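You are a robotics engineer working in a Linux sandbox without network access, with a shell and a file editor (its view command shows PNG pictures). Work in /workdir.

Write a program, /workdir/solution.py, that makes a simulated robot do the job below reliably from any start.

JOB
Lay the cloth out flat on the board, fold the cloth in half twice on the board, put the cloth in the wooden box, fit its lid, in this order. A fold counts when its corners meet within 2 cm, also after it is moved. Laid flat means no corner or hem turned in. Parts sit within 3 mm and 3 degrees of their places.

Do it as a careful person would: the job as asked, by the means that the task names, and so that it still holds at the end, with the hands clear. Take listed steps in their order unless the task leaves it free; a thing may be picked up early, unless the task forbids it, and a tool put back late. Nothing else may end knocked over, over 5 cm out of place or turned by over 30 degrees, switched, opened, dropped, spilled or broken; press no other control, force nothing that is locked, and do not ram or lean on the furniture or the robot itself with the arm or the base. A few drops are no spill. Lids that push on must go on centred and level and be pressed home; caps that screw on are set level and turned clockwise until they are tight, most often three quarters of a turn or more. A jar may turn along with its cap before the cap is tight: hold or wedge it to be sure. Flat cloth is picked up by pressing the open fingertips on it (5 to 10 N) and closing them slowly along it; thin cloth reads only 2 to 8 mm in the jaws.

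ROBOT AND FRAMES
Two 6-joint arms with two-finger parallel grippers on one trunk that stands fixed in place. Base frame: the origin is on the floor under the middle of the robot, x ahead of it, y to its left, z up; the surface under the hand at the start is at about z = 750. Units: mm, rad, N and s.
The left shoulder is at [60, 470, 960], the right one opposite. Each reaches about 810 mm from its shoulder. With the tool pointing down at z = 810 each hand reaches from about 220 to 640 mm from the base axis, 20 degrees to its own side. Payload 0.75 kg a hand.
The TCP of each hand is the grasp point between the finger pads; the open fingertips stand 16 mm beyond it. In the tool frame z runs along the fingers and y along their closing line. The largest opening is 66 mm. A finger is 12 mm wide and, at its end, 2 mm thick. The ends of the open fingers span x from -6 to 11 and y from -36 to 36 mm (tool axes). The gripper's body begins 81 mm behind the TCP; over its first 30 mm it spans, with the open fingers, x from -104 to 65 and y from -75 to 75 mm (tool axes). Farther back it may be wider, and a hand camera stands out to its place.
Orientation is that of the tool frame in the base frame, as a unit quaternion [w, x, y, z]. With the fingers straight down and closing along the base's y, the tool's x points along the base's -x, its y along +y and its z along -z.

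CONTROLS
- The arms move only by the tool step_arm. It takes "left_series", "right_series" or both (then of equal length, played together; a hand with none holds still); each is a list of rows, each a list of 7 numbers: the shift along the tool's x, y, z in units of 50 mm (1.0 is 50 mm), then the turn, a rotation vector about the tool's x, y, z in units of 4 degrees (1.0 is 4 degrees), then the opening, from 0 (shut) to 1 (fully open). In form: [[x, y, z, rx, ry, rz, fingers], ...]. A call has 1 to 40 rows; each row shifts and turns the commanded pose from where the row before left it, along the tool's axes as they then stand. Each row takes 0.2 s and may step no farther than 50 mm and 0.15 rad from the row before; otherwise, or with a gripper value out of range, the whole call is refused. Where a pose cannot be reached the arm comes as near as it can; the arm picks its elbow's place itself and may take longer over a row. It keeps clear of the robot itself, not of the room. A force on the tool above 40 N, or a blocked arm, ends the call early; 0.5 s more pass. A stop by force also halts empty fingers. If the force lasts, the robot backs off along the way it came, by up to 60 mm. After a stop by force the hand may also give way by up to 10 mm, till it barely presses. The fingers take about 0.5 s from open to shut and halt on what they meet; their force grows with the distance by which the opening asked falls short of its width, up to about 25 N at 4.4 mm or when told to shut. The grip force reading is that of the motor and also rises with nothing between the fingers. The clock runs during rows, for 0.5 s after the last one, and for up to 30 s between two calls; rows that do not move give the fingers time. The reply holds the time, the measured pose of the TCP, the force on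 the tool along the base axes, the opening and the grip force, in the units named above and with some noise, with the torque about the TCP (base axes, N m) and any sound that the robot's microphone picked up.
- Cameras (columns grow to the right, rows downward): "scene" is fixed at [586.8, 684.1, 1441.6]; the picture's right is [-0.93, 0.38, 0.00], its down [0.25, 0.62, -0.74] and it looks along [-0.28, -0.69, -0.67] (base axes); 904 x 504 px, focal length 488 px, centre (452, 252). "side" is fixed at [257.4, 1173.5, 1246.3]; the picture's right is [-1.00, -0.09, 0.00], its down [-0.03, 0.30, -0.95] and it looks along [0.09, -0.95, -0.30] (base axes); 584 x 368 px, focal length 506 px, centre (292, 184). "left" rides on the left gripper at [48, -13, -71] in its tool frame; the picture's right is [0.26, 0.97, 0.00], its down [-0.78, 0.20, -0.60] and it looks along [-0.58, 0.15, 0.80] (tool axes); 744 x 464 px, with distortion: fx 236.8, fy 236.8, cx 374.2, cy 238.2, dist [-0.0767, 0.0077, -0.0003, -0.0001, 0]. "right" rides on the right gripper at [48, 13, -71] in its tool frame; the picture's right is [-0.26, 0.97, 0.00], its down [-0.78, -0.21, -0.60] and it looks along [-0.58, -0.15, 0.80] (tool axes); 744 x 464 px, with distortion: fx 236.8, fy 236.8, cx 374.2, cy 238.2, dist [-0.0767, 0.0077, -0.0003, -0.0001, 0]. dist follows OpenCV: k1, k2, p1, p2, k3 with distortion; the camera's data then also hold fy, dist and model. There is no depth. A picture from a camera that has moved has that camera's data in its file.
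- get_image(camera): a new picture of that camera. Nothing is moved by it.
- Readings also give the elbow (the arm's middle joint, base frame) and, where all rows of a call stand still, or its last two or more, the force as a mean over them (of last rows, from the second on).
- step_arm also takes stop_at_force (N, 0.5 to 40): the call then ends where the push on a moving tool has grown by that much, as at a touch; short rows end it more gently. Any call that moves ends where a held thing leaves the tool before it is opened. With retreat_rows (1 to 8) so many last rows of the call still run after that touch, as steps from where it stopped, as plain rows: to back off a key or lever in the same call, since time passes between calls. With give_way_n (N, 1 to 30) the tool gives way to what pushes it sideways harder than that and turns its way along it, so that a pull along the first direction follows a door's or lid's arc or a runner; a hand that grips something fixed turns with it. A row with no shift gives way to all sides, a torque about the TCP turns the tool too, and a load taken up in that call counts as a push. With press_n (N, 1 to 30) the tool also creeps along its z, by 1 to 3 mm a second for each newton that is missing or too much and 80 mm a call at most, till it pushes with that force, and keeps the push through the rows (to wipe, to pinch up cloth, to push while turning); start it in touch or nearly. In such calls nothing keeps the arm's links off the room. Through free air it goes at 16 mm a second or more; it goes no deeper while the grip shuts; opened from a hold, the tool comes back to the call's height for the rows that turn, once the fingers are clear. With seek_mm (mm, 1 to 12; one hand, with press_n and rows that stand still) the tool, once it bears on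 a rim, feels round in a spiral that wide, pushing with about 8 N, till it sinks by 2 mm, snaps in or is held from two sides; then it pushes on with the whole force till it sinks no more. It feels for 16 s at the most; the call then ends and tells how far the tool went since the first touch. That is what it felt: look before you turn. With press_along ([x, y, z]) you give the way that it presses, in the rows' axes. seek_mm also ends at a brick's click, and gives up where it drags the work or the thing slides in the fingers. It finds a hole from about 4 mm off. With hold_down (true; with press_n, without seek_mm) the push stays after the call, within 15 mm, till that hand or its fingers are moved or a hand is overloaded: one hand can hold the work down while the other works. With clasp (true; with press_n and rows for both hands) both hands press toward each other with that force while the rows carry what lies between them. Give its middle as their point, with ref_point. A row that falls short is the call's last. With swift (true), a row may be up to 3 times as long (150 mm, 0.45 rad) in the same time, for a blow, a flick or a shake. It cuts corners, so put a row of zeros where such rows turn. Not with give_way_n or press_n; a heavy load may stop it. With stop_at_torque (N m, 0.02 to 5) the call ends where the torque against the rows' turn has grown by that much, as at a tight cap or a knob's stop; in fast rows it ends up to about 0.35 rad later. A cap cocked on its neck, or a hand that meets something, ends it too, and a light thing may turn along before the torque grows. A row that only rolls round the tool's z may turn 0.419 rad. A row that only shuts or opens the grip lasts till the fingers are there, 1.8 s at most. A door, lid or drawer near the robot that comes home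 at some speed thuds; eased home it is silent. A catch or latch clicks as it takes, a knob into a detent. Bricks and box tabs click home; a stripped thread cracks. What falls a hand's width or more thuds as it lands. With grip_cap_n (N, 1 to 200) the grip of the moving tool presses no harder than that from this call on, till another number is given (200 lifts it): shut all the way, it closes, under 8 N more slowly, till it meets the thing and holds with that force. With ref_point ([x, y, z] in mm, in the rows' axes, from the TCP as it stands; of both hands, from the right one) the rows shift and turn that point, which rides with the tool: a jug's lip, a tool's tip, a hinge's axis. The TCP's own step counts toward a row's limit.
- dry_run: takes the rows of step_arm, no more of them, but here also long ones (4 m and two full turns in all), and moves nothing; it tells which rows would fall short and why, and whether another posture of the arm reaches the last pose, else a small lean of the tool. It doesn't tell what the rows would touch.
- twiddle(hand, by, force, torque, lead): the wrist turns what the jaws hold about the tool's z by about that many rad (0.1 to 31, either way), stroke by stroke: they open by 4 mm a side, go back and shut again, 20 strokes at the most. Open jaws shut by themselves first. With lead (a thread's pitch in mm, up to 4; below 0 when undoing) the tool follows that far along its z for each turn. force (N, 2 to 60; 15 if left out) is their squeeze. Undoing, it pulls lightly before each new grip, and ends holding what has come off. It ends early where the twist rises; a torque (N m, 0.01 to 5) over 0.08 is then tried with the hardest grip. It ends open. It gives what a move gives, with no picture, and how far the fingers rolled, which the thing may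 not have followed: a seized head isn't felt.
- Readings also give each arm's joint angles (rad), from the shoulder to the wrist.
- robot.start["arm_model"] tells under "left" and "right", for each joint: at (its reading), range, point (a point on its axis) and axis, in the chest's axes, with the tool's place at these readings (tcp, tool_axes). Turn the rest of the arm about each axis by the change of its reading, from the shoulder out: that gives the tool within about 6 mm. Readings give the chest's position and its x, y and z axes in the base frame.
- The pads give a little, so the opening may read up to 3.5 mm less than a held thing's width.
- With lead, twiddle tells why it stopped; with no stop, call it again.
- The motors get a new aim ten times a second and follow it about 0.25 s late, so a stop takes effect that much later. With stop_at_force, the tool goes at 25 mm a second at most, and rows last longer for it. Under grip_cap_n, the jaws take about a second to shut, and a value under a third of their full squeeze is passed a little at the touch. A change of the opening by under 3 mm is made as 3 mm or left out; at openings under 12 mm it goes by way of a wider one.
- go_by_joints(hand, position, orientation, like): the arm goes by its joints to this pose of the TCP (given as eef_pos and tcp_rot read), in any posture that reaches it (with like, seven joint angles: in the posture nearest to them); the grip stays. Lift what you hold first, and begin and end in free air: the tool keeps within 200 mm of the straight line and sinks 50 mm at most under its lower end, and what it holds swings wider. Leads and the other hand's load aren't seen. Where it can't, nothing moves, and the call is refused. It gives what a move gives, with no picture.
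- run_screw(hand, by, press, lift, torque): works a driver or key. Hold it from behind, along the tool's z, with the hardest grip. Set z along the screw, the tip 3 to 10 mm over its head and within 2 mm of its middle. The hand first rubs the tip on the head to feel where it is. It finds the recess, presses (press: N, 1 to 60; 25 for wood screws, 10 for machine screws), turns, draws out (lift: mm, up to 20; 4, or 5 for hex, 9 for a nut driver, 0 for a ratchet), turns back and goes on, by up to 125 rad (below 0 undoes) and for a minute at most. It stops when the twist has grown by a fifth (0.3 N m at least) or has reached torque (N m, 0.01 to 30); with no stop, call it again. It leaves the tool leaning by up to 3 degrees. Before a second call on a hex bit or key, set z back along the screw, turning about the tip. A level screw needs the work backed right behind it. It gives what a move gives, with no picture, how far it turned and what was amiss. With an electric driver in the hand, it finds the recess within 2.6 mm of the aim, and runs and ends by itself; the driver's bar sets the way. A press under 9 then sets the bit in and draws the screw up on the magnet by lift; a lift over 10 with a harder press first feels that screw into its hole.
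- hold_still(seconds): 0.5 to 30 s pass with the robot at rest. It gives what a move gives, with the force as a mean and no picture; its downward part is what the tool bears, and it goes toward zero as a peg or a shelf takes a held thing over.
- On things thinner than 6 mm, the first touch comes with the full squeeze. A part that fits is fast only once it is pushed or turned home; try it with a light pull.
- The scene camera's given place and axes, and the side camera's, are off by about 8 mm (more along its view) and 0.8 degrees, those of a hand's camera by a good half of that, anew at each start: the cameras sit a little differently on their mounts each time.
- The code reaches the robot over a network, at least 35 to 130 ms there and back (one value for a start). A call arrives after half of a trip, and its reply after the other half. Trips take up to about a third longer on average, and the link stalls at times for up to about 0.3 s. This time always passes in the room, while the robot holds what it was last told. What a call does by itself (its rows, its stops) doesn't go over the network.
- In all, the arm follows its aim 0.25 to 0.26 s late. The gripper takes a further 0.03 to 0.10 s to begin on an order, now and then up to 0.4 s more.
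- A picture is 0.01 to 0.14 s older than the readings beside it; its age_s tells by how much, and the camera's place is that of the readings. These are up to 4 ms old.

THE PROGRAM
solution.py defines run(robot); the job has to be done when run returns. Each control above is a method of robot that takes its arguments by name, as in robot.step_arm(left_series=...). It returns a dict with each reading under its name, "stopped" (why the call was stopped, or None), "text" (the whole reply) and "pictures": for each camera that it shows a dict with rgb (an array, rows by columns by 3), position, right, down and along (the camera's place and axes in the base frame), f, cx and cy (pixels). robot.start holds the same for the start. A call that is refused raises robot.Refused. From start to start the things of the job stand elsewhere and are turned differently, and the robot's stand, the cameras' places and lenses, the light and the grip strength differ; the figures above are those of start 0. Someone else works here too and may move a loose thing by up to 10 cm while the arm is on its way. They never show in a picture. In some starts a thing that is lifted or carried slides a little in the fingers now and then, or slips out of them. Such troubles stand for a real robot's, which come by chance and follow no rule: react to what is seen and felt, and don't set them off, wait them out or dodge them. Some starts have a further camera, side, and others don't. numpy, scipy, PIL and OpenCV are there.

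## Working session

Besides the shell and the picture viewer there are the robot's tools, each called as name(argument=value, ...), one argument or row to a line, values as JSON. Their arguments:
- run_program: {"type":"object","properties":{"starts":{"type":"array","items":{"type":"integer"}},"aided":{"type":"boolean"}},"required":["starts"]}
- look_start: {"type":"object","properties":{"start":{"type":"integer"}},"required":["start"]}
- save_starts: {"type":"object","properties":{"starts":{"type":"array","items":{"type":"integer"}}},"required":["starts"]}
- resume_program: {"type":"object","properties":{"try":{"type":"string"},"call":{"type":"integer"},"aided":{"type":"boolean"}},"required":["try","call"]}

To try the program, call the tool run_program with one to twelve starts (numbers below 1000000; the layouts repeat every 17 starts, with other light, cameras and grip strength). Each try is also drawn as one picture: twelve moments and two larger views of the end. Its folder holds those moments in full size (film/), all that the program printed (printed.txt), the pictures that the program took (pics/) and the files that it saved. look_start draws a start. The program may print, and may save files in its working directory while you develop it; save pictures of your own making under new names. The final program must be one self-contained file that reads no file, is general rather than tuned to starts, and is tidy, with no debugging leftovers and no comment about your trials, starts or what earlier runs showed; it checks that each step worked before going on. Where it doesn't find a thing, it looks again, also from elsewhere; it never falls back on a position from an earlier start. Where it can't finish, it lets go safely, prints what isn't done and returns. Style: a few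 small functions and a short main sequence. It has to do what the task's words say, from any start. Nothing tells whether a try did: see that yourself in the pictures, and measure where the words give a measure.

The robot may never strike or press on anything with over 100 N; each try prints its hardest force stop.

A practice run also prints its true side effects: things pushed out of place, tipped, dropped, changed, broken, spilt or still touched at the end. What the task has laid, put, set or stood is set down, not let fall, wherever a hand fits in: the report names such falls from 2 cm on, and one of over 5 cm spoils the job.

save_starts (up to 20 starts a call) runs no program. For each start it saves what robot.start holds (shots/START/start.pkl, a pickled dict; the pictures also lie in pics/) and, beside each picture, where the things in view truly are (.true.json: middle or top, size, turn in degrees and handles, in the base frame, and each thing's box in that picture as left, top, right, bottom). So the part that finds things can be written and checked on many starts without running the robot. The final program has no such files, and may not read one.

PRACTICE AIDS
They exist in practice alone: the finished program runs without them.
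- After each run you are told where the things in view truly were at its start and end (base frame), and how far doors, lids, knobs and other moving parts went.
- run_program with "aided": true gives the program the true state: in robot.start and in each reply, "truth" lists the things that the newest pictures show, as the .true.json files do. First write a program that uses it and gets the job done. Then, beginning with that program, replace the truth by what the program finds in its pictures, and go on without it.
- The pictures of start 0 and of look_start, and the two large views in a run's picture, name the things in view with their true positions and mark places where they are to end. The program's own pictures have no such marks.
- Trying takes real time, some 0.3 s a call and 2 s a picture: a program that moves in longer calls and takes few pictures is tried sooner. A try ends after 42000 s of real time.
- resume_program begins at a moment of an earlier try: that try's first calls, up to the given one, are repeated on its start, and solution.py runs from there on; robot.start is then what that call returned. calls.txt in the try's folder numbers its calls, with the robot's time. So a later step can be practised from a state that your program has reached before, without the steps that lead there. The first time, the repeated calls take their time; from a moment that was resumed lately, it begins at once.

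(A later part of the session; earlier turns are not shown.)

```bash
cd /workdir && cat src/a_head.py src/b_arm.py src/d_rig.py
```

```text
"""Spread a cloth on the board, fold it twice, put it in the wooden box and fit the lid.

Lengths are in mm and angles in rad, in the base frame. A hand's pose is the point between
its fingertips and the tool's rotation matrix.
"""
from collections import namedtuple
from contextlib import contextmanager, suppress
from itertools import combinations, permutations, product, zip_longest

import cv2
import numpy as np
from scipy import ndimage
from scipy.optimize import least_squares
from scipy.spatial.transform import Rotation
from scipy.special import expit

BOARD, BOARD_HEIGHT = 420.0, 6.0
CLOTH, CHECK, MARGIN, NEARLY_OPEN = 315.0, 33.4, 23.0, .78
BOX, BOX_HEIGHT, BOX_DEPTH = 216.0, 45.0, 39.0
LID_HEIGHT, LID_PLATE, KNOB = 14.0, 7.0, 28.0
UPPER_ARM, FOREARM, HAND, FINGER = np.array([59.55, 0.0, 300.0]), 300.0, 215.7, 16.0
X, Y, UP = np.eye(3)
DEG, QUARTER = np.pi / 180, np.pi / 2

Square = namedtuple("Square", "centre yaw")
Corner = namedtuple("Corner", "place inward merit broad", defaults=(True,))
Step = namedtuple("Step", "tip rot opening", defaults=(None, None, None))


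class Trouble(Exception):
    """A step could not be done as planned."""


# ---------------------------------------------------------------- geometry

def turn(vector):
    return cv2.Rodrigues(np.asarray(vector, float))[0]


def turn_between(first, second):
    return Rotation.from_matrix(first.T @ second).as_rotvec()


def length(vectors):
    return np.linalg.norm(vectors, axis=-1)


def mix(first, second, share):
    return first + (second - first) * share


def heading(angle):
    return np.array([np.cos(angle), np.sin(angle), 0.0])


def bearing(vector):
    return np.arctan2(vector[1], vector[0])


def wrap(angle, period=2 * np.pi):
    return (angle + period / 2) % period - period / 2


def place_on(square, ahead, left, up=0.0):
    """A point given from the middle of a square, along its sides."""
    return square.centre + turn(UP * square.yaw) @ np.array([ahead, left, up], float)


def within(square, points):
    """Points as seen from the middle of a square: ahead, left and up."""
    return (points - square.centre) @ turn(UP * square.yaw)


def off_centre(square, points):
    """How far points lie from the middle of a square, along whichever of its sides that is farther."""
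    return abs(within(square, points))[..., :2].max(-1)


def shifted(steps, shift):
    return {arm: Step(step.tip + shift, step.rot) for arm, step in steps.items()}


def pointing(yaw, lean=0.0):
    """Fingers down with the camera facing yaw, and the fingertips leant that way."""
    return turn(UP * yaw) @ turn(-Y * lean) @ np.diag([-1.0, 1.0, -1.0])


# ---------------------------------------------------------------- arms

class Arm:
    """Kinematics of one arm, with the errors of its joints, its foot and its camera."""

    SPREAD = np.r_[np.array([1, .5, .5, 3, 3, 4]) * DEG, 6, 4, 3, 6, 6, 6, [.5 * DEG] * 3, .01, 2, 2]
    BODY = np.array([(x, y * side, z) for side in (1, -1) for x, y, z in (
        (0, 40, 0), (0, 68, -80), (-30, 76, -97), (30, 76, -97), (-104, 25, -100), (68, 25, -90))])

    def __init__(self, name, reading):
        self.name, self.side = name, 1 if name == "left" else -1
        self.shoulder = np.array([60.0, 470.0 * self.side, 960.0])
        self.error = np.zeros(len(self.SPREAD))
        self.read(reading)
        self.aim, self.opening = None, 1.0
        self.goal = Step(*self.pose())
        picture = reading["pictures"][name]
        self.mount = (self.goal.rot.T @ (picture["position"] - self.goal.tip),
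                      self.goal.rot.T @ camera_axes(picture))

    def read(self, reading):
        self.joints = np.delete(reading[self.name + "_joint angles"], 2)
        self.joints[[0, 3, 5]] *= -self.side
        self.planned = self.joints
        self.width = reading[self.name + "_width"]
        self.squeeze = reading[self.name + "_grasp_force"]

    @property
    def holding(self):
        return self.opening == 0 and self.width > .7

    def forward(self, q):
        upper = turn(UP * q[0]) @ turn(Y * q[1])
        fore = upper @ turn(Y * (q[2] - QUARTER))
        rot = fore @ turn(X * q[3]) @ turn(Y * q[4]) @ turn(X * q[5]) @ turn(Y * QUARTER)
        return self.shoulder + upper @ UPPER_ARM + fore[:, 0] * FOREARM + rot[:, 2] * HAND, rot

    def pose(self, joints=None):
        """The true pose at these joint readings."""
        tip, rot = self.forward((self.joints if joints is None else joints) + self.error[:6])
        return tip + self.error[6:9], rot

    def solve(self, tip, rot):
        """The joint readings at a true pose; NaN where it is too far."""
        wrist = tip - self.error[6:9] - rot[:, 2] * HAND - self.shoulder
        out, far, upper = length(wrist[:2]), length(wrist), length(UPPER_ARM)
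        if far > upper + FOREARM:
            return np.full(6, np.nan)
        lean = np.arctan2(out, wrist[2])
        lean -= np.arccos((upper ** 2 + far ** 2 - FOREARM ** 2) / (2 * upper * far))
        dip = np.arctan2(upper * np.cos(lean) - wrist[2], out - upper * np.sin(lean))
        lean -= np.arctan2(UPPER_ARM[0], UPPER_ARM[2])
        m = (turn(UP * bearing(wrist)) @ turn(Y * dip)).T @ rot @ turn(-Y * QUARTER)
        return np.array([bearing(wrist), lean, dip - lean + QUARTER, np.arctan2(m[1, 0], -m[2, 0]),
                         np.arccos(m[0, 0]), np.arctan2(m[0, 1], m[0, 2])]) - self.error[:6]

    def reaches(self, tip, rot):
        """Whether the joints allow a pose and the hand keeps off the robot's base plate."""
        q = self.solve(tip, rot)
        body = tip + self.BODY @ rot.T
        over_plate = (body[:, 0] < 178) & (abs(body[:, 1]) < 660) & (body[:, 2] < 852)
        return bool(-.65 < q[1] < 1.19 and .55 < q[2] < 2.9 and abs(q[3]) < 2.9 and .25 < q[4] < 2.12
                    and abs(q[5]) < 2.95 and not over_plate.any())

    def step_to(self, tip, rot, opening=None, back=0.0):
        """A step to this pose, or back from it along the fingers, which lean as far as the arm's reach asks."""
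        axis = heading(bearing(tip - self.shoulder) - QUARTER)
        for angle in sorted(np.arange(-30, 76, 3) * DEG, key=abs):
            leant = turn(axis * angle) @ rot
            if self.reaches(tip - leant[:, 2] * back, leant):
                return Step(tip - leant[:, 2] * back, leant, opening)
        raise Trouble(f"the {self.name} hand does not reach {np.round(tip)}")

    def level_step(self, tip, yaw, opening, slack=0, least=0):
        """A step to tip with both fingertips level, facing within slack degrees of yaw; or None."""
        leans = range(least or -36, 46, 3)
        for lean, off in sorted(product(leans, range(-slack, slack + 1, 10)),
                                key=lambda choice: abs(choice[0] - 5) + abs(choice[1])):
            rot = pointing(yaw + off * DEG, lean * DEG)
            if all(self.reaches(tip + UP * up, rot) for up in (-8, 60)):
                return Step(tip, rot, opening)
        return None

    @staticmethod
    def lag(joints, motion):
        """How far friction and weight keep the joints behind their aim in a motion."""
        forward = np.array([.15, -.1 - .5 * joints[1], .13, .2, .13, .2])
        backward = -np.array([.15, 1.34 + 1.3 * joints[1], .9, .2, .35, .2])
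        return mix(backward, forward, np.clip(.5 + motion / (.3 * DEG), 0, 1)) * DEG

    def rows(self, aims):
        """The rows of step_arm that lead through these joint angles."""
        poses = [self.forward(aim) for aim in aims]
        return np.array([[*(b - a - (b_rot - a_rot)[:, 2] * FINGER) @ a_rot / 50,
                          *turn_between(a_rot, b_rot) / (4 * DEG), self.opening]
                         for (a, a_rot), (b, b_rot) in zip(poses, poses[1:])])

    def rows_needed(self, step, speed):
        if step.tip is None:
            return 1
        rows = self.rows(np.linspace(self.planned, self.solve(step.tip, step.rot), 7))
        return int(6 * max(length(rows[:, :3]).max() * 250 / speed, length(rows[:, 3:6]).max() / 1.9) + 1.6)

    def rows_to(self, step, count):
        """Make a step the new goal. Gives its rows, which take up the lag as early as they can."""
        opening, aims = self.opening, [self.aim] * (count + 1)
        self.opening = opening if step.opening is None else step.opening
        if step.tip is not None:
            start, self.planned, self.goal = self.planned, self.solve(step.tip, step.rot), step
            lags = self.aim - start, self.lag(self.planned, self.planned - start)
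            for ramp in range(1, count + 1):
                aims = np.linspace(start, self.planned, count + 1)
                aims += mix(*lags, np.minimum(np.arange(count + 1) / ramp, 1)[:, None])
                if (length(self.rows(aims)[:, :6].reshape(-1, 2, 3)) < (1, 2.14)).all():
                    break
        self.aim, rows = aims[-1], self.rows(aims)
        rows[:, 6] = np.linspace(opening, self.opening, count + 1)[1:]
        return rows.tolist()

    def view(self, picture, joints=None):
        """A picture of this hand's camera, placed where the camera truly is."""
        tip, rot = self.pose(joints)
        place, axes = self.mount
        place = place + self.error[9:12]
        edges = [np.cross(Y, 12 * X - place)]
        edges += [np.cross([24, 0, 60], [8, 29 * side, 0] - place) * side for side in (1, -1)]
        return View(picture, tip + rot @ place, rot @ turn(self.error[12:15]) @ axes, self.error[15:],
                    rot @ np.transpose(edges))


# ---------------------------------------------------------------- moving

class Rig:
    """The robot: moves both arms together and takes pictures."""

    def __init__(self, robot):
        self.robot = robot
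        self.arms = self.left, self.right = [Arm(name, robot.start) for name in ("left", "right")]
        self.scene_error, self.board = np.zeros(6), None

    def picture(self, camera):
        return developed(self.robot.get_image(camera=camera)["pictures"][camera])

    def scene(self, picture=None):
        picture = picture or self.picture("scene")
        return View(picture, picture["position"] + self.scene_error[:3],
                    turn(self.scene_error[3:]) @ camera_axes(picture))

    def look(self, arm):
        return arm.view(self.picture(arm.name))

    def read(self, reading):
        for arm in (self.left, self.right):
            arm.read(reading)
        return reading["stopped"] or ("a hand fell short" if "out of reach" in reading["text"] else None)

    def anchor(self, arm):
        """Rows count from the commanded pose: make that the pose at which the hand stands."""
        arm.aim = arm.joints + arm.lag(arm.joints, 0)
        tip, rot = arm.forward(arm.aim)
        like = np.insert(arm.aim * np.where([1, 0, 0, 1, 0, 1], -arm.side, 1), 2, 0)
        try:
            self.read(self.robot.go_by_joints(
                hand=arm.name, position=(tip - rot[:, 2] * FINGER).tolist(), like=like.tolist(),
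                orientation=np.roll(Rotation.from_matrix(rot).as_quat(), 1).tolist()))
        except self.robot.Refused as refusal:
            print("going on from the pose as read:", refusal)

    def move(self, paths, speed=220.0, tries=3, **options):
        """Take each hand along its steps, all in time with each other."""
        loaded = [arm for arm in paths if arm.holding and all(not step.opening for step in paths[arm])]
        for arm, steps in paths.items():
            if any(step.tip is not None and np.isnan(arm.solve(*step[:2])).any() for step in steps):
                raise Trouble(f"the way is out of the {arm.name} hand's reach")
            if arm.aim is None:
                self.anchor(arm)
        rows = {arm: [] for arm in paths}
        for steps in zip_longest(*paths.values(), fillvalue=Step()):
            count = max(arm.rows_needed(step, speed) for arm, step in zip(paths, steps))
            for arm, step in zip(paths, steps):
                rows[arm] += arm.rows_to(step, count)
        for first in range(0, len(rows[arm]), 40):
            series = {arm.name + "_series": rows[arm][first:first + 40] for arm in paths}
            stopped = self.read(self.robot.step_arm(**series, **options))
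            if stopped:
                break
        if stopped or "press_n" in options:
            for arm in paths:
                arm.aim, arm.goal = None, Step(*arm.pose())
        if not all(arm.holding for arm in loaded):
            raise Trouble("a hand lost its hold")
        if stopped:
            # The stop for a lost load also comes when only a loose layer of cloth leaves the fingers.
            if tries == 1 or not ("left the tool" in stopped or "fell short" in stopped):
                raise Trouble(stopped)
            passed = np.argmin([length(step.tip - arm.goal.tip) for step in paths[arm] if step.tip is not None] or 0)
            self.move({arm: steps[passed:] for arm, steps in paths.items()}, speed, tries - 1)

    def carry(self, *targets, speed=200.0, opening=None, **options):
        """Take the hands through these targets as if a bar joined them."""
        arms = list(targets[0])
        paths = {arm: [] for arm in arms}
        for start, end in zip([{arm: arm.goal for arm in arms}, *targets], targets):
            tips = np.array([[target[arm].tip for arm in arms] for target in (start, end)])
            middles = tips.mean(1)
            spokes = tips - middles[:, None]
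            swing = wrap(bearing(spokes[1, 0]) - bearing(spokes[0, 0]))
            turns = {arm: turn_between(start[arm].rot, end[arm].rot) for arm in arms}
            count = max(*length(tips[1] - tips[0]) / 60, *length(list(turns.values())) / .35)
            for share in np.linspace(0, 1, int(count) + 2)[1:]:
                for arm, first, last in zip(arms, *spokes):
                    spoke = turn(UP * swing * share) @ mix(first, turn(-UP * swing) @ last, share)
                    rot = start[arm].rot @ turn(turns[arm] * share)
                    paths[arm].append(arm.step_to(mix(*middles, share) + spoke, rot, opening))
        self.move(paths, speed, **options)

    def press(self, holds, force, openings, slides=None, **options):
        """Press down while the fingers go through these openings. Till they are shut, each row slides the hand."""
        series = {arm.name + "_series": [
            [*(slides[arm] @ hold.rot / 50 if slides and opening else (0, 0, 0)), 0, 0, 0,
             min(opening, hold.opening or 1)] for opening in openings] for arm, hold in holds.items()}
        along = -np.mean([arm.pose()[1][2] for arm in holds], 0)
        stopped = self.read(self.robot.step_arm(**series, press_n=force, press_along=along.tolist(), **options))
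        for arm, rows in zip(holds, series.values()):
            arm.aim, arm.goal, arm.opening = None, Step(*arm.pose()), rows[-1][6]
        return stopped

    def rise(self, arm):
        """A step straight up, clear of what stands on the table."""
        return arm.step_to(arm.goal.tip + UP * max(self.board.centre[2] + 120 - arm.goal.tip[2], 0), arm.goal.rot)

    def park(self, arms):
        """Take these hands out of the way, each to its own side."""
        if arms:
            self.move({arm: [self.rise(arm), arm.step_to(arm.shoulder + [300, 60 * arm.side, 70], pointing(0))]
                       for arm in arms})

    def grip(self, arms, opening):
        self.move({arm: [Step(opening=opening)] for arm in arms})


def calibrate(rig):
    """Find the board, and fit the errors of the arms and cameras to its edges seen from many sides."""
    scene = rig.picture("scene")
    score, rough = find_square(rig.scene(scene), np.array([400.0, -150.0, 746.0]), 850, BOARD)
    if score < .7:
        raise Trouble("the board is not in view")
    rough = Square(rough.centre, wrap(rough.yaw + 20 * DEG, QUARTER) - 20 * DEG)
    rig.arms = [arm for arm in rig.arms if length(rough.centre - arm.shoulder) < 900]
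    shots = []
    for ahead, out, up, yaw, lean in ((-60, 230, 260, 30, -10), (-90, 190, 150, -10, -5), (0, 330, 230, 85, 5),
                                      (90, 270, 190, 130, 5), (40, 200, 290, 80, -5)):
        rig.move({arm: [arm.step_to(place_on(rough, ahead, out * arm.side, up),
                                    pointing(rough.yaw - yaw * DEG * arm.side, lean * DEG), 1.0), Step(), Step()]
                  for arm in rig.arms})
        shots += [(arm, rig.picture(arm.name), arm.joints) for arm in rig.arms]

    def finger_ends(arm):
        picture, joints = next(shot[1:] for shot in shots if shot[0] is arm)
        tip, rot = arm.pose(joints)
        return arm.view(picture, joints).pixels(tip + np.array([[8, -33.4, 0], [8, 33.4, 0]]) @ rot.T)

    def finger_misses():
        return 2 * np.ravel([finger_ends(arm) - seen for arm, seen in ends.items() if seen is not None])

    def model(x):
        rig.board = Square(rough.centre + x[:3] * 25, rough.yaw + x[3] * 3 * DEG)
        rig.scene_error = x[4:10] * np.repeat([10, .8 * DEG], 3)
        for arm, error in zip(rig.arms, x[10:].reshape(len(rig.arms), -1)):
            arm.error = error * Arm.SPREAD
        views = [rig.scene(scene)] + [arm.view(picture, joints) for arm, picture, joints in shots]
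        return [(view, *slab_outline(rig.board, BOARD, BOARD_HEIGHT, view.place)) for view in views]

    ends = {arm: fingertip_pixels([arm.view(*shot[1:]) for shot in shots if shot[0] is arm], finger_ends(arm))
            for arm in rig.arms}
    x, agreeing = fit_outlines(model, 10 + len(Arm.SPREAD) * len(rig.arms), (45, 25, 10, 4), finger_misses)
    model(x)
    if agreeing < 25 * len(shots):
        raise Trouble("the cameras do not agree on the board")
```

```bash
cd /workdir && cat src/f_cloth.py
```

```text
# ---------------------------------------------------------------- spreading the cloth

def work_place(rig, ahead=32, aside=28):
    """A place at most so far from the middle of the board, drawn toward where both hands reach best."""
    toward = (np.array([420.0, 0, 0]) - rig.board.centre) @ turn(UP * rig.board.yaw)
    return place_on(rig.board, np.clip(toward[0], -ahead, ahead), np.clip(toward[1], -aside, aside))


def open_place(rig):
    """A place for the open cloth where the hands have room on both sides of it."""
    return np.array([400.0, max(rig.board.centre[1] + 65, 0), rig.board.centre[2]])


def handy_place(rig, limit=np.inf):
    """The place where both hands reach all of the open cloth, but at most so far left of the board's middle."""
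    return np.array([400.0, min(rig.board.centre[1] + limit, -10), rig.board.centre[2]])


def apart(holds):
    """Whether two hands at these poses keep off each other."""
    (first, first_rot, _), (second, second_rot, _) = holds.values()
    way = heading(bearing(second - first))
    body = np.vstack([Arm.BODY, [(side * 45, 0, -HAND) for side in (1, -1)]])
    return (body @ first_rot.T @ way).max() - (body @ second_rot.T @ way).min() + 20 < length(second - first)


def within_reach(hold):
    if not hold:
        raise Trouble("a hand does not reach the place that it needs")
    return hold


def slope(board, hold):
    """The tilt that a hold needs where only one of its fingers comes down on the board."""
    span = hold.opening * 66
    first, second = off_centre(board, hold.tip + np.outer((-.5, .5), hold.rot[:, 1] * span)) > BOARD / 2
    return (int(second) - int(first)) * BOARD_HEIGHT / span


def pinch(rig, holds, force=7, slides=None):
    """Press the open fingertips down and close them slowly on the cloth. Gives where they were pressed."""
    holds = {arm: within_reach(hold) for arm, hold in holds.items()}
    rig.park([arm for arm in rig.arms if arm not in holds and not arm.holding])
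    rig.move({arm: [arm.step_to(hold.tip + UP * 110, *hold[1:])] for arm, hold in holds.items()}, tries=1)
    pressed = {}
    for tilt in (0, 1.5 * DEG, -1.5 * DEG):
        rig.move({arm: [Step(hold.tip + UP * up, hold.rot @ turn(X * (tilt or slope(rig.board, hold)))) for up in (50, 20, 7)]
                  for arm, hold in holds.items()}, 130)
        rig.press(holds, force, [1.0] * 8)
        pressed.update({arm: Step(arm.goal.tip, hold.rot) for arm, hold in holds.items()})
        widest = max(hold.opening for hold in holds.values())
        stopped = rig.press(holds, force, [*np.arange(widest - .06, .17, -.06), 0.0, 0.0], slides, grip_cap_n=22)
        for squeeze in (23, 24):
            if stopped or min(arm.squeeze for arm in holds) < 12:
                stopped = rig.press(holds, min(force, 8), [0.0] * 3, grip_cap_n=squeeze)
        holds = {arm: Step(*hold[:2], min(hold.opening + .12, 1)) for arm, hold in holds.items()
                 if not arm.holding or arm.width > 24}
        if not holds:
            return pressed
        rig.move({arm: [arm.step_to(arm.goal.tip + UP * 30, hold.rot, min(arm.width / 50, 1)), Step(opening=hold.opening)]
                  for arm, hold in holds.items()})
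    raise Trouble("the fingers did not catch the cloth")


def unpinch(rig, holds, slides=None):
    """Open the fingers while they press down, which draws the pinched ridge flat."""
    rig.press(holds, 3, [0.0] * 6 + [*np.linspace(.2, .6, 7)], slides)


def let_go(rig):
    """Lower what hangs in the hands to the board, and open them."""
    loaded = {arm: arm.goal for arm in rig.arms if arm.holding}
    if any(step.tip[2] > rig.board.centre[2] + 65 for step in loaded.values()):
        middle = np.mean([step.tip for step in loaded.values()], 0)
        ends = {arm: Step(work_place(rig) + np.clip(step.tip - middle, -140, 140) * (X + Y), step.rot)
                for arm, step in loaded.items()}
        with suppress(Trouble):
            rig.park([arm for arm in rig.arms if arm not in loaded])
            rig.carry({arm: rig.rise(arm) for arm in loaded}, shifted(ends, UP * 150), shifted(ends, UP * 20))
    rig.grip(rig.arms, 1.0)


def press_on(rig, places, opening=1.0):
    """Press the fingertips of each hand on the cloth at its place."""
    holds = {arm: within_reach(arm.level_step(place, -arm.side * QUARTER, opening, 50, 30))
             for arm, place in places.items()}
    rig.carry({arm: rig.rise(arm) for arm in holds}, *(shifted(holds, UP * up) for up in (80, 25, 10)),
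              opening=opening)
    rig.press(holds, 5, [opening] * 8)


def drag(rig, shifts):
    """Slide the hands that press on the cloth."""
    goals = {arm: arm.goal.tip + shift for arm, shift in shifts.items()}
    for _ in range(4):
        rests = {arm: (goal - arm.goal.tip) * (X + Y) for arm, goal in goals.items()}
        if any(rests[arm] @ shift > 2.5 * length(shift) for arm, shift in shifts.items()):
            rows = int(max(map(length, rests.values())) / 10) + 3
            rig.press({arm: Step(*arm.goal[:2], arm.opening) for arm in shifts}, 5, [1.0] * rows,
                      {arm: rest / rows for arm, rest in rests.items()})


def slide_cloth(rig, cloth, goal):
    """Press on the leading part of the open cloth with both hands, and drag it to goal, square to the board."""
    start = Square(*cloth.frame()[:2])
    ahead = np.clip(4 * within(start, goal)[0], -60, 55)
    lefts = {rig.left: np.clip(BOARD / 2 - 22 - within(rig.board, start.centre)[1], 10, 105), rig.right: -115}
    end = Square(np.maximum(goal, (0, -42 - lefts[rig.left], 0)), rig.board.yaw)
    SAY('DO slide', (goal - start.centre).round(), round((start.yaw - rig.board.yaw) / DEG))
    press_on(rig, {arm: place_on(start, ahead, left) for arm, left in lefts.items()})
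    drag(rig, {arm: place_on(end, ahead, left + 3 * arm.side) - place_on(start, ahead, left)
               for arm, left in lefts.items()})


def turn_cloth(rig, cloth, goal):
    """Press on the cloth with both hands, and slide it to goal with a quarter turn to the left."""
    def ends(share, up):
        lead = min(share * 2.5, 1)
        frame = Square(mix(start.centre, goal, lead), mix(start.yaw, rig.board.yaw + QUARTER, share))
        return {arm: Step(place_on(frame, arm.side * ahead, arm.side * (108 + 10 * lead) - inward, up),
                          pointing(frame.yaw + facing, lean * DEG))
                for arm, facing, lean in zip(rig.arms, (-QUARTER, 0), (5, 20))}

    start, ahead = Square(*cloth.frame()[:2]), max(cloth.frame()[2][0] / 2 - 80, 0)
    inward = np.clip(within(rig.board, start.centre)[1] - 75, 0, 25)
    SAY('DO turn', (goal - start.centre).round(), round((start.yaw - rig.board.yaw) / DEG))
    rig.move({arm: [arm.step_to(*step[:2], 1.0)] for arm, step in ends(0, 110).items()})
    rig.carry(ends(0, 16), speed=130)
    rig.press(ends(0, 0), 6, [1.0] * 10)
    rig.carry(*(ends(share, 2) for share in (.2, .4, .6, .8, 1)), speed=60, press_n=6)


def lay_down(rig, ends, way, drop):
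    """Trail the hanging cloth onto the board along way, till the hands are at ends."""
    path = [shifted(ends, (UP * up - way * back) * drop) for back, up in (
        (1.2, 1.1), (1.18, 1.0), (.97, .88), (.54, .54), (.28, .18), (.17, .04), (0, 0))]
    rig.carry(path[0])
    rig.carry(*path[1:], speed=160)


def tip_hold(arm, tip):
    """A pose with the fingers astride a narrow tip, or on a broad one to take its top layer alone; or None."""
    depth, opening = (38, .64) if tip.broad else (P['depth'], 1.0)
    place = tip.place + heading(tip.inward) * depth
    outward = bearing(place - arm.shoulder)
    facing = outward + wrap(tip.inward - outward, np.pi)
    return arm.level_step(place, facing, opening, 20) or arm.level_step(place, facing, min(opening, .8), 90)


def corner_hold(arm, corner, way):
    """A pose with both fingers on a corner, closing along the hem that runs most nearly this way; or None."""
    other, hem = sorted((heading(corner.inward + sign * QUARTER / 2) for sign in (1, -1)), key=way.dot)
    tip = corner.place + hem * 32 + other * 17
    outward = bearing(tip - arm.shoulder) / 2
    return arm.level_step(tip, outward + wrap(bearing(other) - outward, np.pi), .68, 20)


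def turned_hold(arm, hold, tip, angle):
    """A level pose at tip, turned from hold by this angle as far as the wrist allows."""
    yaw = bearing(hold.rot[:, 1]) - QUARTER
    outward = bearing(tip - arm.shoulder)
    yaw = outward + np.clip(wrap(yaw - outward) + wrap(angle), -2.2, 2.2)
    return arm.level_step(tip, yaw, None, 30) or Step(tip, pointing(yaw))


def fetch(rig, place):
    """Bring the cloth from a place on the right back to the board. Gives where it then lies."""
    holds = {rig.right: rig.right.level_step(place, bearing(place - rig.right.shoulder), .7, 40)}
    pinch(rig, holds, 8)
    rig.carry(shifted(holds, UP * 350))
    let_go(rig)
    return work_place(rig)


def is_near(places, tip):
    return length((places - tip.place)[:, :2]).min() < 65


def shake_out(rig, cloth, tips):
    """Hang the cloth by the first tip that the left hand reaches, and lay it down lengthwise. Gives where it lies."""
    hold = next(filter(None, (tip_hold(rig.left, tip) for tip in tips)), None)
    if not hold:
        return fetch(rig, cloth.cells[length(cloth.cells - work_place(rig)).argsort()[len(cloth.cells) // 10]])
    end = Step(np.array([370.0, -90.0, rig.board.centre[2] + 10]), pointing(-60 * DEG))
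    pinch(rig, {rig.left: hold})
    rig.carry({rig.left: Step(hold.tip + UP * 330, hold.rot)})
    lay_down(rig, {rig.left: end}, -Y, 410)
    SAY('DO shake')
    rig.grip([rig.left], 1.0)
    return end.tip + Y * 190


def best_pair(rig, cloth, used):
    """The tips that are likeliest to be the ends of one hem, one for each hand and not both just used."""
    def rating(pair):
        span = length(pair[0].place - pair[1].place)
        again = all(is_near(used, tip) for tip in pair)
        beyond = np.cross(pair[0].place - pair[1].place, cloth.cells - pair[1].place)[:, 2] > 0
        diagonal = cloth.share > .58 and abs(beyond.mean() - .5) < .17
        handy = np.interp(span, (140, 250, 330, 350), (0, 1, 1, .3))
        handy *= abs(pair[0].place - pair[1].place)[1] / span + 3
        return pair[0].merit * pair[1].merit * handy / (1 + 9 * again + 9 * diagonal)

    for pair in sorted(filter(rating, combinations(cloth.tips(), 2)), key=rating, reverse=True)[:8]:
        for left, right in sorted(permutations(pair), key=lambda order: order[1].place[1]):
            holds = {rig.left: tip_hold(rig.left, left), rig.right: tip_hold(rig.right, right)}
            if left.place[1] > right.place[1] - 80 and all(holds.values()) and apart(holds):
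                return {rig.left: left, rig.right: right}
    return None


def draw_taut(rig, holds, span):
    """Draw the hands apart, high over the table, till the cloth holds them back. Gives its length between them."""
    for span in np.arange(min(span - 12, 260), 440, 18):
        rig.carry({arm: Step(open_place(rig) + Y * arm.side * span / 2 + UP * 330, hold.rot)
                   for arm, hold in holds.items()})
        reached = length(rig.left.pose()[0] - rig.right.pose()[0])
        if reached < span - 12:
            break
    return reached - 13


def stretch_out(rig, cloth, pair):
    """Hang the cloth by two tips, draw it taut and lay it down. Gives where it then lies."""
    def ends(span):
        middle = open_place(rig) + way * 137 + Y * max(span / 2 - 190, 0) + UP * 8
        return {arm: turned_hold(arm, hold, middle + Y * arm.side * span / 2,
                                 bearing(-way - Y * arm.side) - pair[arm].inward) for arm, hold in holds.items()}

    holds = {arm: tip_hold(arm, tip) for arm, tip in pair.items()}
    left, right = (hold.tip for hold in holds.values())
    way = X * np.sign(np.cross(left - right, cloth.cells.mean(0) - right)[2])
    pinch(rig, holds)
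    rig.carry(shifted(holds, UP * 200))
    span = draw_taut(rig, ends(CLOTH - 25), length(left - right))
    lay_down(rig, ends(span), way, np.interp(span, (300, 400), (285, 215)))
    SAY('DO stretch', int(span), [arm.width for arm in holds], int(way[0]))
    rig.grip(holds, 1.0)
    return open_place(rig)


def hem_holds(rig, corners):
    """Holds on two of these corners that end one hem, and the length that it lacks; or None."""
    def rating(pair):
        return -sum(corner.merit + .02 * abs(np.cos(corner.inward)) for corner in pair)

    for left, right in sorted(permutations(corners, 2), key=rating):
        hem = left.place - right.place
        way, angles = hem / length(hem), wrap(np.array([right.inward, left.inward + np.pi]) - bearing(hem))
        if 265 < length(hem) < 335 and way[1] > .5 and angles.prod() < 0 and abs(abs(angles) - .8).max() < .45:
            holds = {rig.left: corner_hold(rig.left, left, -way), rig.right: corner_hold(rig.right, right, way)}
            if all(holds.values()) and apart(holds):
                return holds, CLOTH - length(hem)
    return None


def take_hem(rig, holds, lack, middle):
    """Pinch and lift both ends of a hem. Gives the poses that will hold it stretched across middle."""
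    left, right = (hold.tip for hold in holds.values())
    along, across = bearing(left - right), rig.board.yaw + QUARTER
    pinch(rig, holds, slides={arm: -2 * arm.side * heading(along) for arm in holds})
    span = length(rig.left.goal.tip - rig.right.goal.tip) + lack - 6
    SAY('DO hem', [(a.width, rig.robot.nearest(a.goal.tip)[:2]) for a in holds], round(lack), round(span))
    rig.carry(shifted(holds, UP * 200 + (work_place(rig) - mix(left, right, .5)) / 2))
    return {arm: turned_hold(arm, hold, middle + heading(across) * arm.side * span / 2, across - along)
            for arm, hold in holds.items()}


def release_hem(rig, ends):
    """Set the hands down inward, so that the corners trail outward, and draw the hem flat."""
    outward = {arm: arm.side * heading(rig.board.yaw + QUARTER) for arm in ends}
    rig.move({arm: [Step(end.tip - outward[arm] * inward + UP * up, end.rot) for inward, up in ((-2, 12), (17, 7))]
              for arm, end in ends.items()}, 40)
    unpinch(rig, ends, {arm: outward[arm] * 6.8 for arm in ends})


def lay_flat(rig, cloth, holds, lack):
    """Hang the cloth by both ends of a hem and trail it onto the board. Gives where it then lies."""
    left, right = (hold.tip for hold in holds.values())
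    way = heading(rig.board.yaw) * np.sign(np.cross(left - right, cloth.cells.mean(0) - right)[2])
    ends = take_hem(rig, holds, lack, work_place(rig) - X * 6 + way * 138)
    lay_down(rig, shifted(ends, UP * 20), way, 275)
    release_hem(rig, ends)
    return work_place(rig)


class Hem:
    """A side hem, pinched up in its middle by the other hand, so that the hand on its side can reach under it."""

    def __init__(self, rig, cloth, arm):
        self.rig, self.arm, self.holder = rig, arm, rig.arms[arm is rig.left]
        self.way, self.out = cloth.axes() * [[1], [arm.side]]
        for self.nearer in range(0, 60, 10):
            middle = cloth.frame()[0] - self.way * self.nearer
            self.place = middle + self.out * cloth.at(cloth.mask, middle + np.arange(220)[:, None] * self.out).sum()
            self.hold = self.holder.level_step(self.place - self.out * 19, bearing(self.out), .66, 10 + self.nearer // 40 * 10, 6)
            if self.hold:
                break
        pinch(rig, {self.holder: self.hold})

    def held(self, along, up):
        return self.holder.step_to(self.place - self.out * 22 + self.way * along + UP * up,
                                   pointing(bearing(self.out), 40 * DEG))

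    def jaws(self, along, inside, up, roll, opening, slant=0):
        """The pose with the lower fingertip there. The hand is rolled and slanted ahead by so many degrees."""
        rot = sideways(self.arm, bearing(self.way) + slant * DEG * self.arm.side, 54, roll)
        lower = self.place - self.out * inside + self.way * along + UP * up
        return self.arm.step_to(*over_finger(lower, rot, opening))

    def run_along(self, end, depth, path):
        """Lift the hem, gather its far (end 1) or near (end -1) half between the fingers, and let it slide there."""
        rig, arm, holder, jaws = self.rig, self.arm, self.holder, self.jaws
        rig.move({holder: [self.held(0, 60)]})
        rig.move({arm: [jaws(10 * end, -40, up, 40 * end, .8) for up in (100, 25)]})
        rig.move({arm: [jaws(10 * end, -25, 10, 40 * end, .8), Step(), jaws(10 * end, depth - 8, 8, 40 * end, .8)]}, 80)
        rig.move({holder: [self.held(0, 48), self.held(0, 36)],
                  arm: [jaws(30 * end, depth - 4, 13, 25 * end, .55, 4 * end),
                        jaws(50 * end, depth, 17, 10 * end, .2, 9 * end)]}, 40)
        for gap in (.045, .06, .08):
            rig.move({arm: [Step(opening=.2), Step(opening=gap), Step(), Step()]}, grip_cap_n=200)
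            rig.robot.both(('bit', arm.width, arm.squeeze, rig.robot.in_hand(arm)), [arm])
            if arm.squeeze < 8:
                return rig.move({holder: [self.held(-end * back, 27) for back, _, _, _ in path], arm: [
                    jaws(end * along, inside, 16, 0, gap, end * slant) for _, along, inside, slant in path]}, 60)

    def lowered(self, along=0):
        return Step(self.hold.tip + UP * 10 + self.way * along, self.hold.rot)

    def withdraw(self):
        clear = self.arm.step_to(self.arm.goal.tip + self.out * 86 + UP * 70, self.arm.goal.rot)
        self.rig.move({self.arm: [Step(opening=.5), Step(), clear]}, grip_cap_n=200)


def sideways(arm, yaw, lean, roll=0):
    """A hand pointing across yaw from its own side, one finger above the other, and rolled forward; in degrees."""
    return pointing(yaw - arm.side * QUARTER, lean * DEG) @ turn(-UP * arm.side * (90 + roll) * DEG)


def over_finger(lower, rot, opening):
    """The step that brings the lower fingertip to this place."""
    return Step(lower + rot[:, 1] * np.sign(rot[2, 1]) * opening * 33, rot, opening)


def comb_hem(rig, cloth, arm, ends):
    """Draw these ends of a side hem through the nearly shut fingers, which opens corners that are turned in."""
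    hem = Hem(rig, cloth, arm)
    SAY('DO comb', arm.name[0], ends, hem.holder.width)
    for end in ends:
        cramped = np.clip(250 - hem.jaws(0, 46, 16, 0, 0).tip[0] - 155 * end, 0, 35)
        hem.run_along(end, 44, ((5, 80, 46, 14), (20, 120, 46, 20), (35 + cramped, 155 - cramped, 46, 25)))
        hem.withdraw()
    rig.move({hem.holder: [hem.lowered()]}, 100)
    unpinch(rig, {hem.holder: hem.hold})


def stretch_hem(rig, cloth, side):
    """Press on both ends of the far, left, near or right hem (side 0 to 3), and draw its pleats out."""
    corners = cloth.outer_corners()
    first, second = corners[[(0, 3), (0, 1), (1, 2), (2, 3)][side], :]
    way, lack = heading(bearing(first - second)), CLOTH + 6 - length(first - second)
    inward = np.cross(UP, way) * np.sign(np.cross(UP, way) @ (corners.mean(0) - first))
    SAY('DO pull', side, round(lack))
    press_on(rig, {arm: corner + inward * 24 - way * arm.side * 42 for arm, corner in zip(rig.arms, (first, second))}, .1)
    drag(rig, {arm: way * arm.side * lack / 2 for arm in rig.arms})


def lies_flat(cloth, slack=0):
    """Whether the cloth is a full square with four sharp corners."""
    SAY('flat?', round(cloth.share, 2), *([cloth.sides().round(), cloth.bluntness().round()] if cloth.share > .7 else []))
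    return cloth.share > .95 and cloth.sides().min() > CLOTH - 15 - slack / 2 and cloth.bluntness().max() < 9 + slack


def attempt(rig, action, cloth, *arguments):
    """Try an action on the cloth. Gives the cloth as it then lies."""
    with recovering(rig):
        action(rig, cloth, *arguments)
    cloth = find_cloth(rig, cloth.cells.mean(0))
    rig.robot.t and lies_flat(cloth)
    return cloth


def bring(rig, cloth, goal, slack):
    """Slide the cloth till it lies square to the board, within slack of goal. Gives it as it then lies."""
    for _ in range(3):
        middle, yaw, _ = cloth.frame()
        if length(goal - middle) > slack or abs(yaw - rig.board.yaw) > slack / 2 * DEG:
            cloth = attempt(rig, slide_cloth, cloth, goal)
    return cloth


def smooth(rig, cloth):
    """Stretch the hems that are short. Gives the cloth as it then lies."""
    for side in cloth.sides().argsort():
        if cloth.sides()[side] < CLOTH - 11:
            cloth = attempt(rig, stretch_hem, cloth, side)
    return cloth


def scrape(rig, cloth):
    """Draw the left hem off the board and back, so that its edge opens what is tucked under. Gives the cloth."""
    SAY('DO scrape')
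    for left, slack in ((165, 40), (25, 30)):
        cloth = bring(rig, cloth, np.r_[400, place_on(rig.board, 0, left)[1:]], slack)
    return cloth


def tidy(rig, cloth):
    """Stretch the hems, and scrape and comb those that stay short or blunt. Gives the cloth as it then lies."""
    cloth = smooth(rig, bring(rig, cloth, handy_place(rig), 60))
    if cloth.bluntness()[:2].max() > 9 or cloth.sides()[::2].max() < CLOTH - 15:
        cloth = scrape(rig, cloth)
    for arm, corners, side, goal in ((rig.right, [3, 2], 3, open_place(rig)), (rig.left, [0, 1], 1, handy_place(rig))):
        faulty = (cloth.bluntness()[corners] > 9) | (cloth.sides()[side] < CLOTH - 18)
        if faulty.any() and cloth.share > .7:
            cloth = attempt(rig, comb_hem, bring(rig, cloth, goal, 22), arm, np.array([1, -1])[faulty])
            cloth = attempt(rig, stretch_hem, cloth, side)
    return smooth(rig, cloth) if cloth.sides().min() > CLOTH - 45 else cloth


def flatten(rig, cloth):
    """Tidy the nearly open cloth, with a quarter turn between rounds. Gives it, and whether it lies flat."""
    for slack in (0, 3, 6, 7):
        if slack:
            cloth = attempt(rig, turn_cloth, bring(rig, cloth, handy_place(rig, 65), 35), handy_place(rig, 65))
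        if not lies_flat(cloth):
            cloth = tidy(rig, cloth)
        if lies_flat(cloth, slack):
            cloth = smooth(rig, bring(rig, cloth, work_place(rig, 25, 25), 16))
            if lies_flat(cloth, slack + 2) and off_centre(rig.board, cloth.cells).max() < BOARD / 2 - 3:
                return cloth, True
        if cloth.share < .8:
            break
    return cloth, False


def spread(rig, place):
    """Shake, stretch and tidy the cloth till it lies flat on the board."""
    used, shares = np.zeros((1, 3)), []
    for _ in range(P['rounds']):
        if rig.robot.t > P['until']: raise SystemError
        with recovering(rig):
            cloth = find_cloth(rig, place)
            place, shares = cloth.cells.mean(0), [*shares, cloth.share]
            enough = NEARLY_OPEN - .11 * (sum(share > .6 for share in shares) > 2)
            if cloth.share > enough:
                cloth, flat = flatten(rig, cloth)
                if flat:
                    return cloth
            stuck = len(shares) > 4 and max(shares[-3:]) < min(max(shares[:-3]) + .05, enough)
            hem, pair = hem_holds(rig, cloth.square_corners()), best_pair(rig, cloth, used)
            if stuck or np.ptp(cloth.cells, axis=0).max() < 240 or not (hem or pair):
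                tips = sorted(cloth.tips(), key=lambda tip: is_near(used, tip) - 2 * tip.merit)
                place, shares = shake_out(rig, cloth, [tip._replace(broad=False) for tip in tips]), []
            else:
                place = lay_flat(rig, cloth, *hem) if hem else stretch_out(rig, cloth, pair)
        used = np.array([arm.goal.tip for arm in rig.arms])
    raise Trouble("the cloth does not come to lie flat")


def unfold(rig):
    """Lift the top layer of a folded cloth by its far corners, so that the folds fall open."""
    cloth = find_cloth(rig, work_place(rig))
    SAY('DO unfold', round(cloth.share, 2))
    corners = [Corner(place, cloth.frame()[1] - side * 135 * DEG, 1)
               for place, side in zip(cloth.outer_corners()[::3], (1, -1))]
    hem = hem_holds(rig, corners)
    if cloth.share < .6:
        lay_flat(rig, cloth, *hem) if hem else shake_out(rig, cloth, corners[:1])


@contextmanager
def recovering(rig):
    """Report trouble, let go safely and carry on."""
    try:
        yield
    except (Trouble, rig.robot.Refused) as trouble:
        SAY('TROUBLE', [arm.width for arm in rig.arms])
        print(trouble)
        with suppress(Trouble, rig.robot.Refused):
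            let_go(rig)
```

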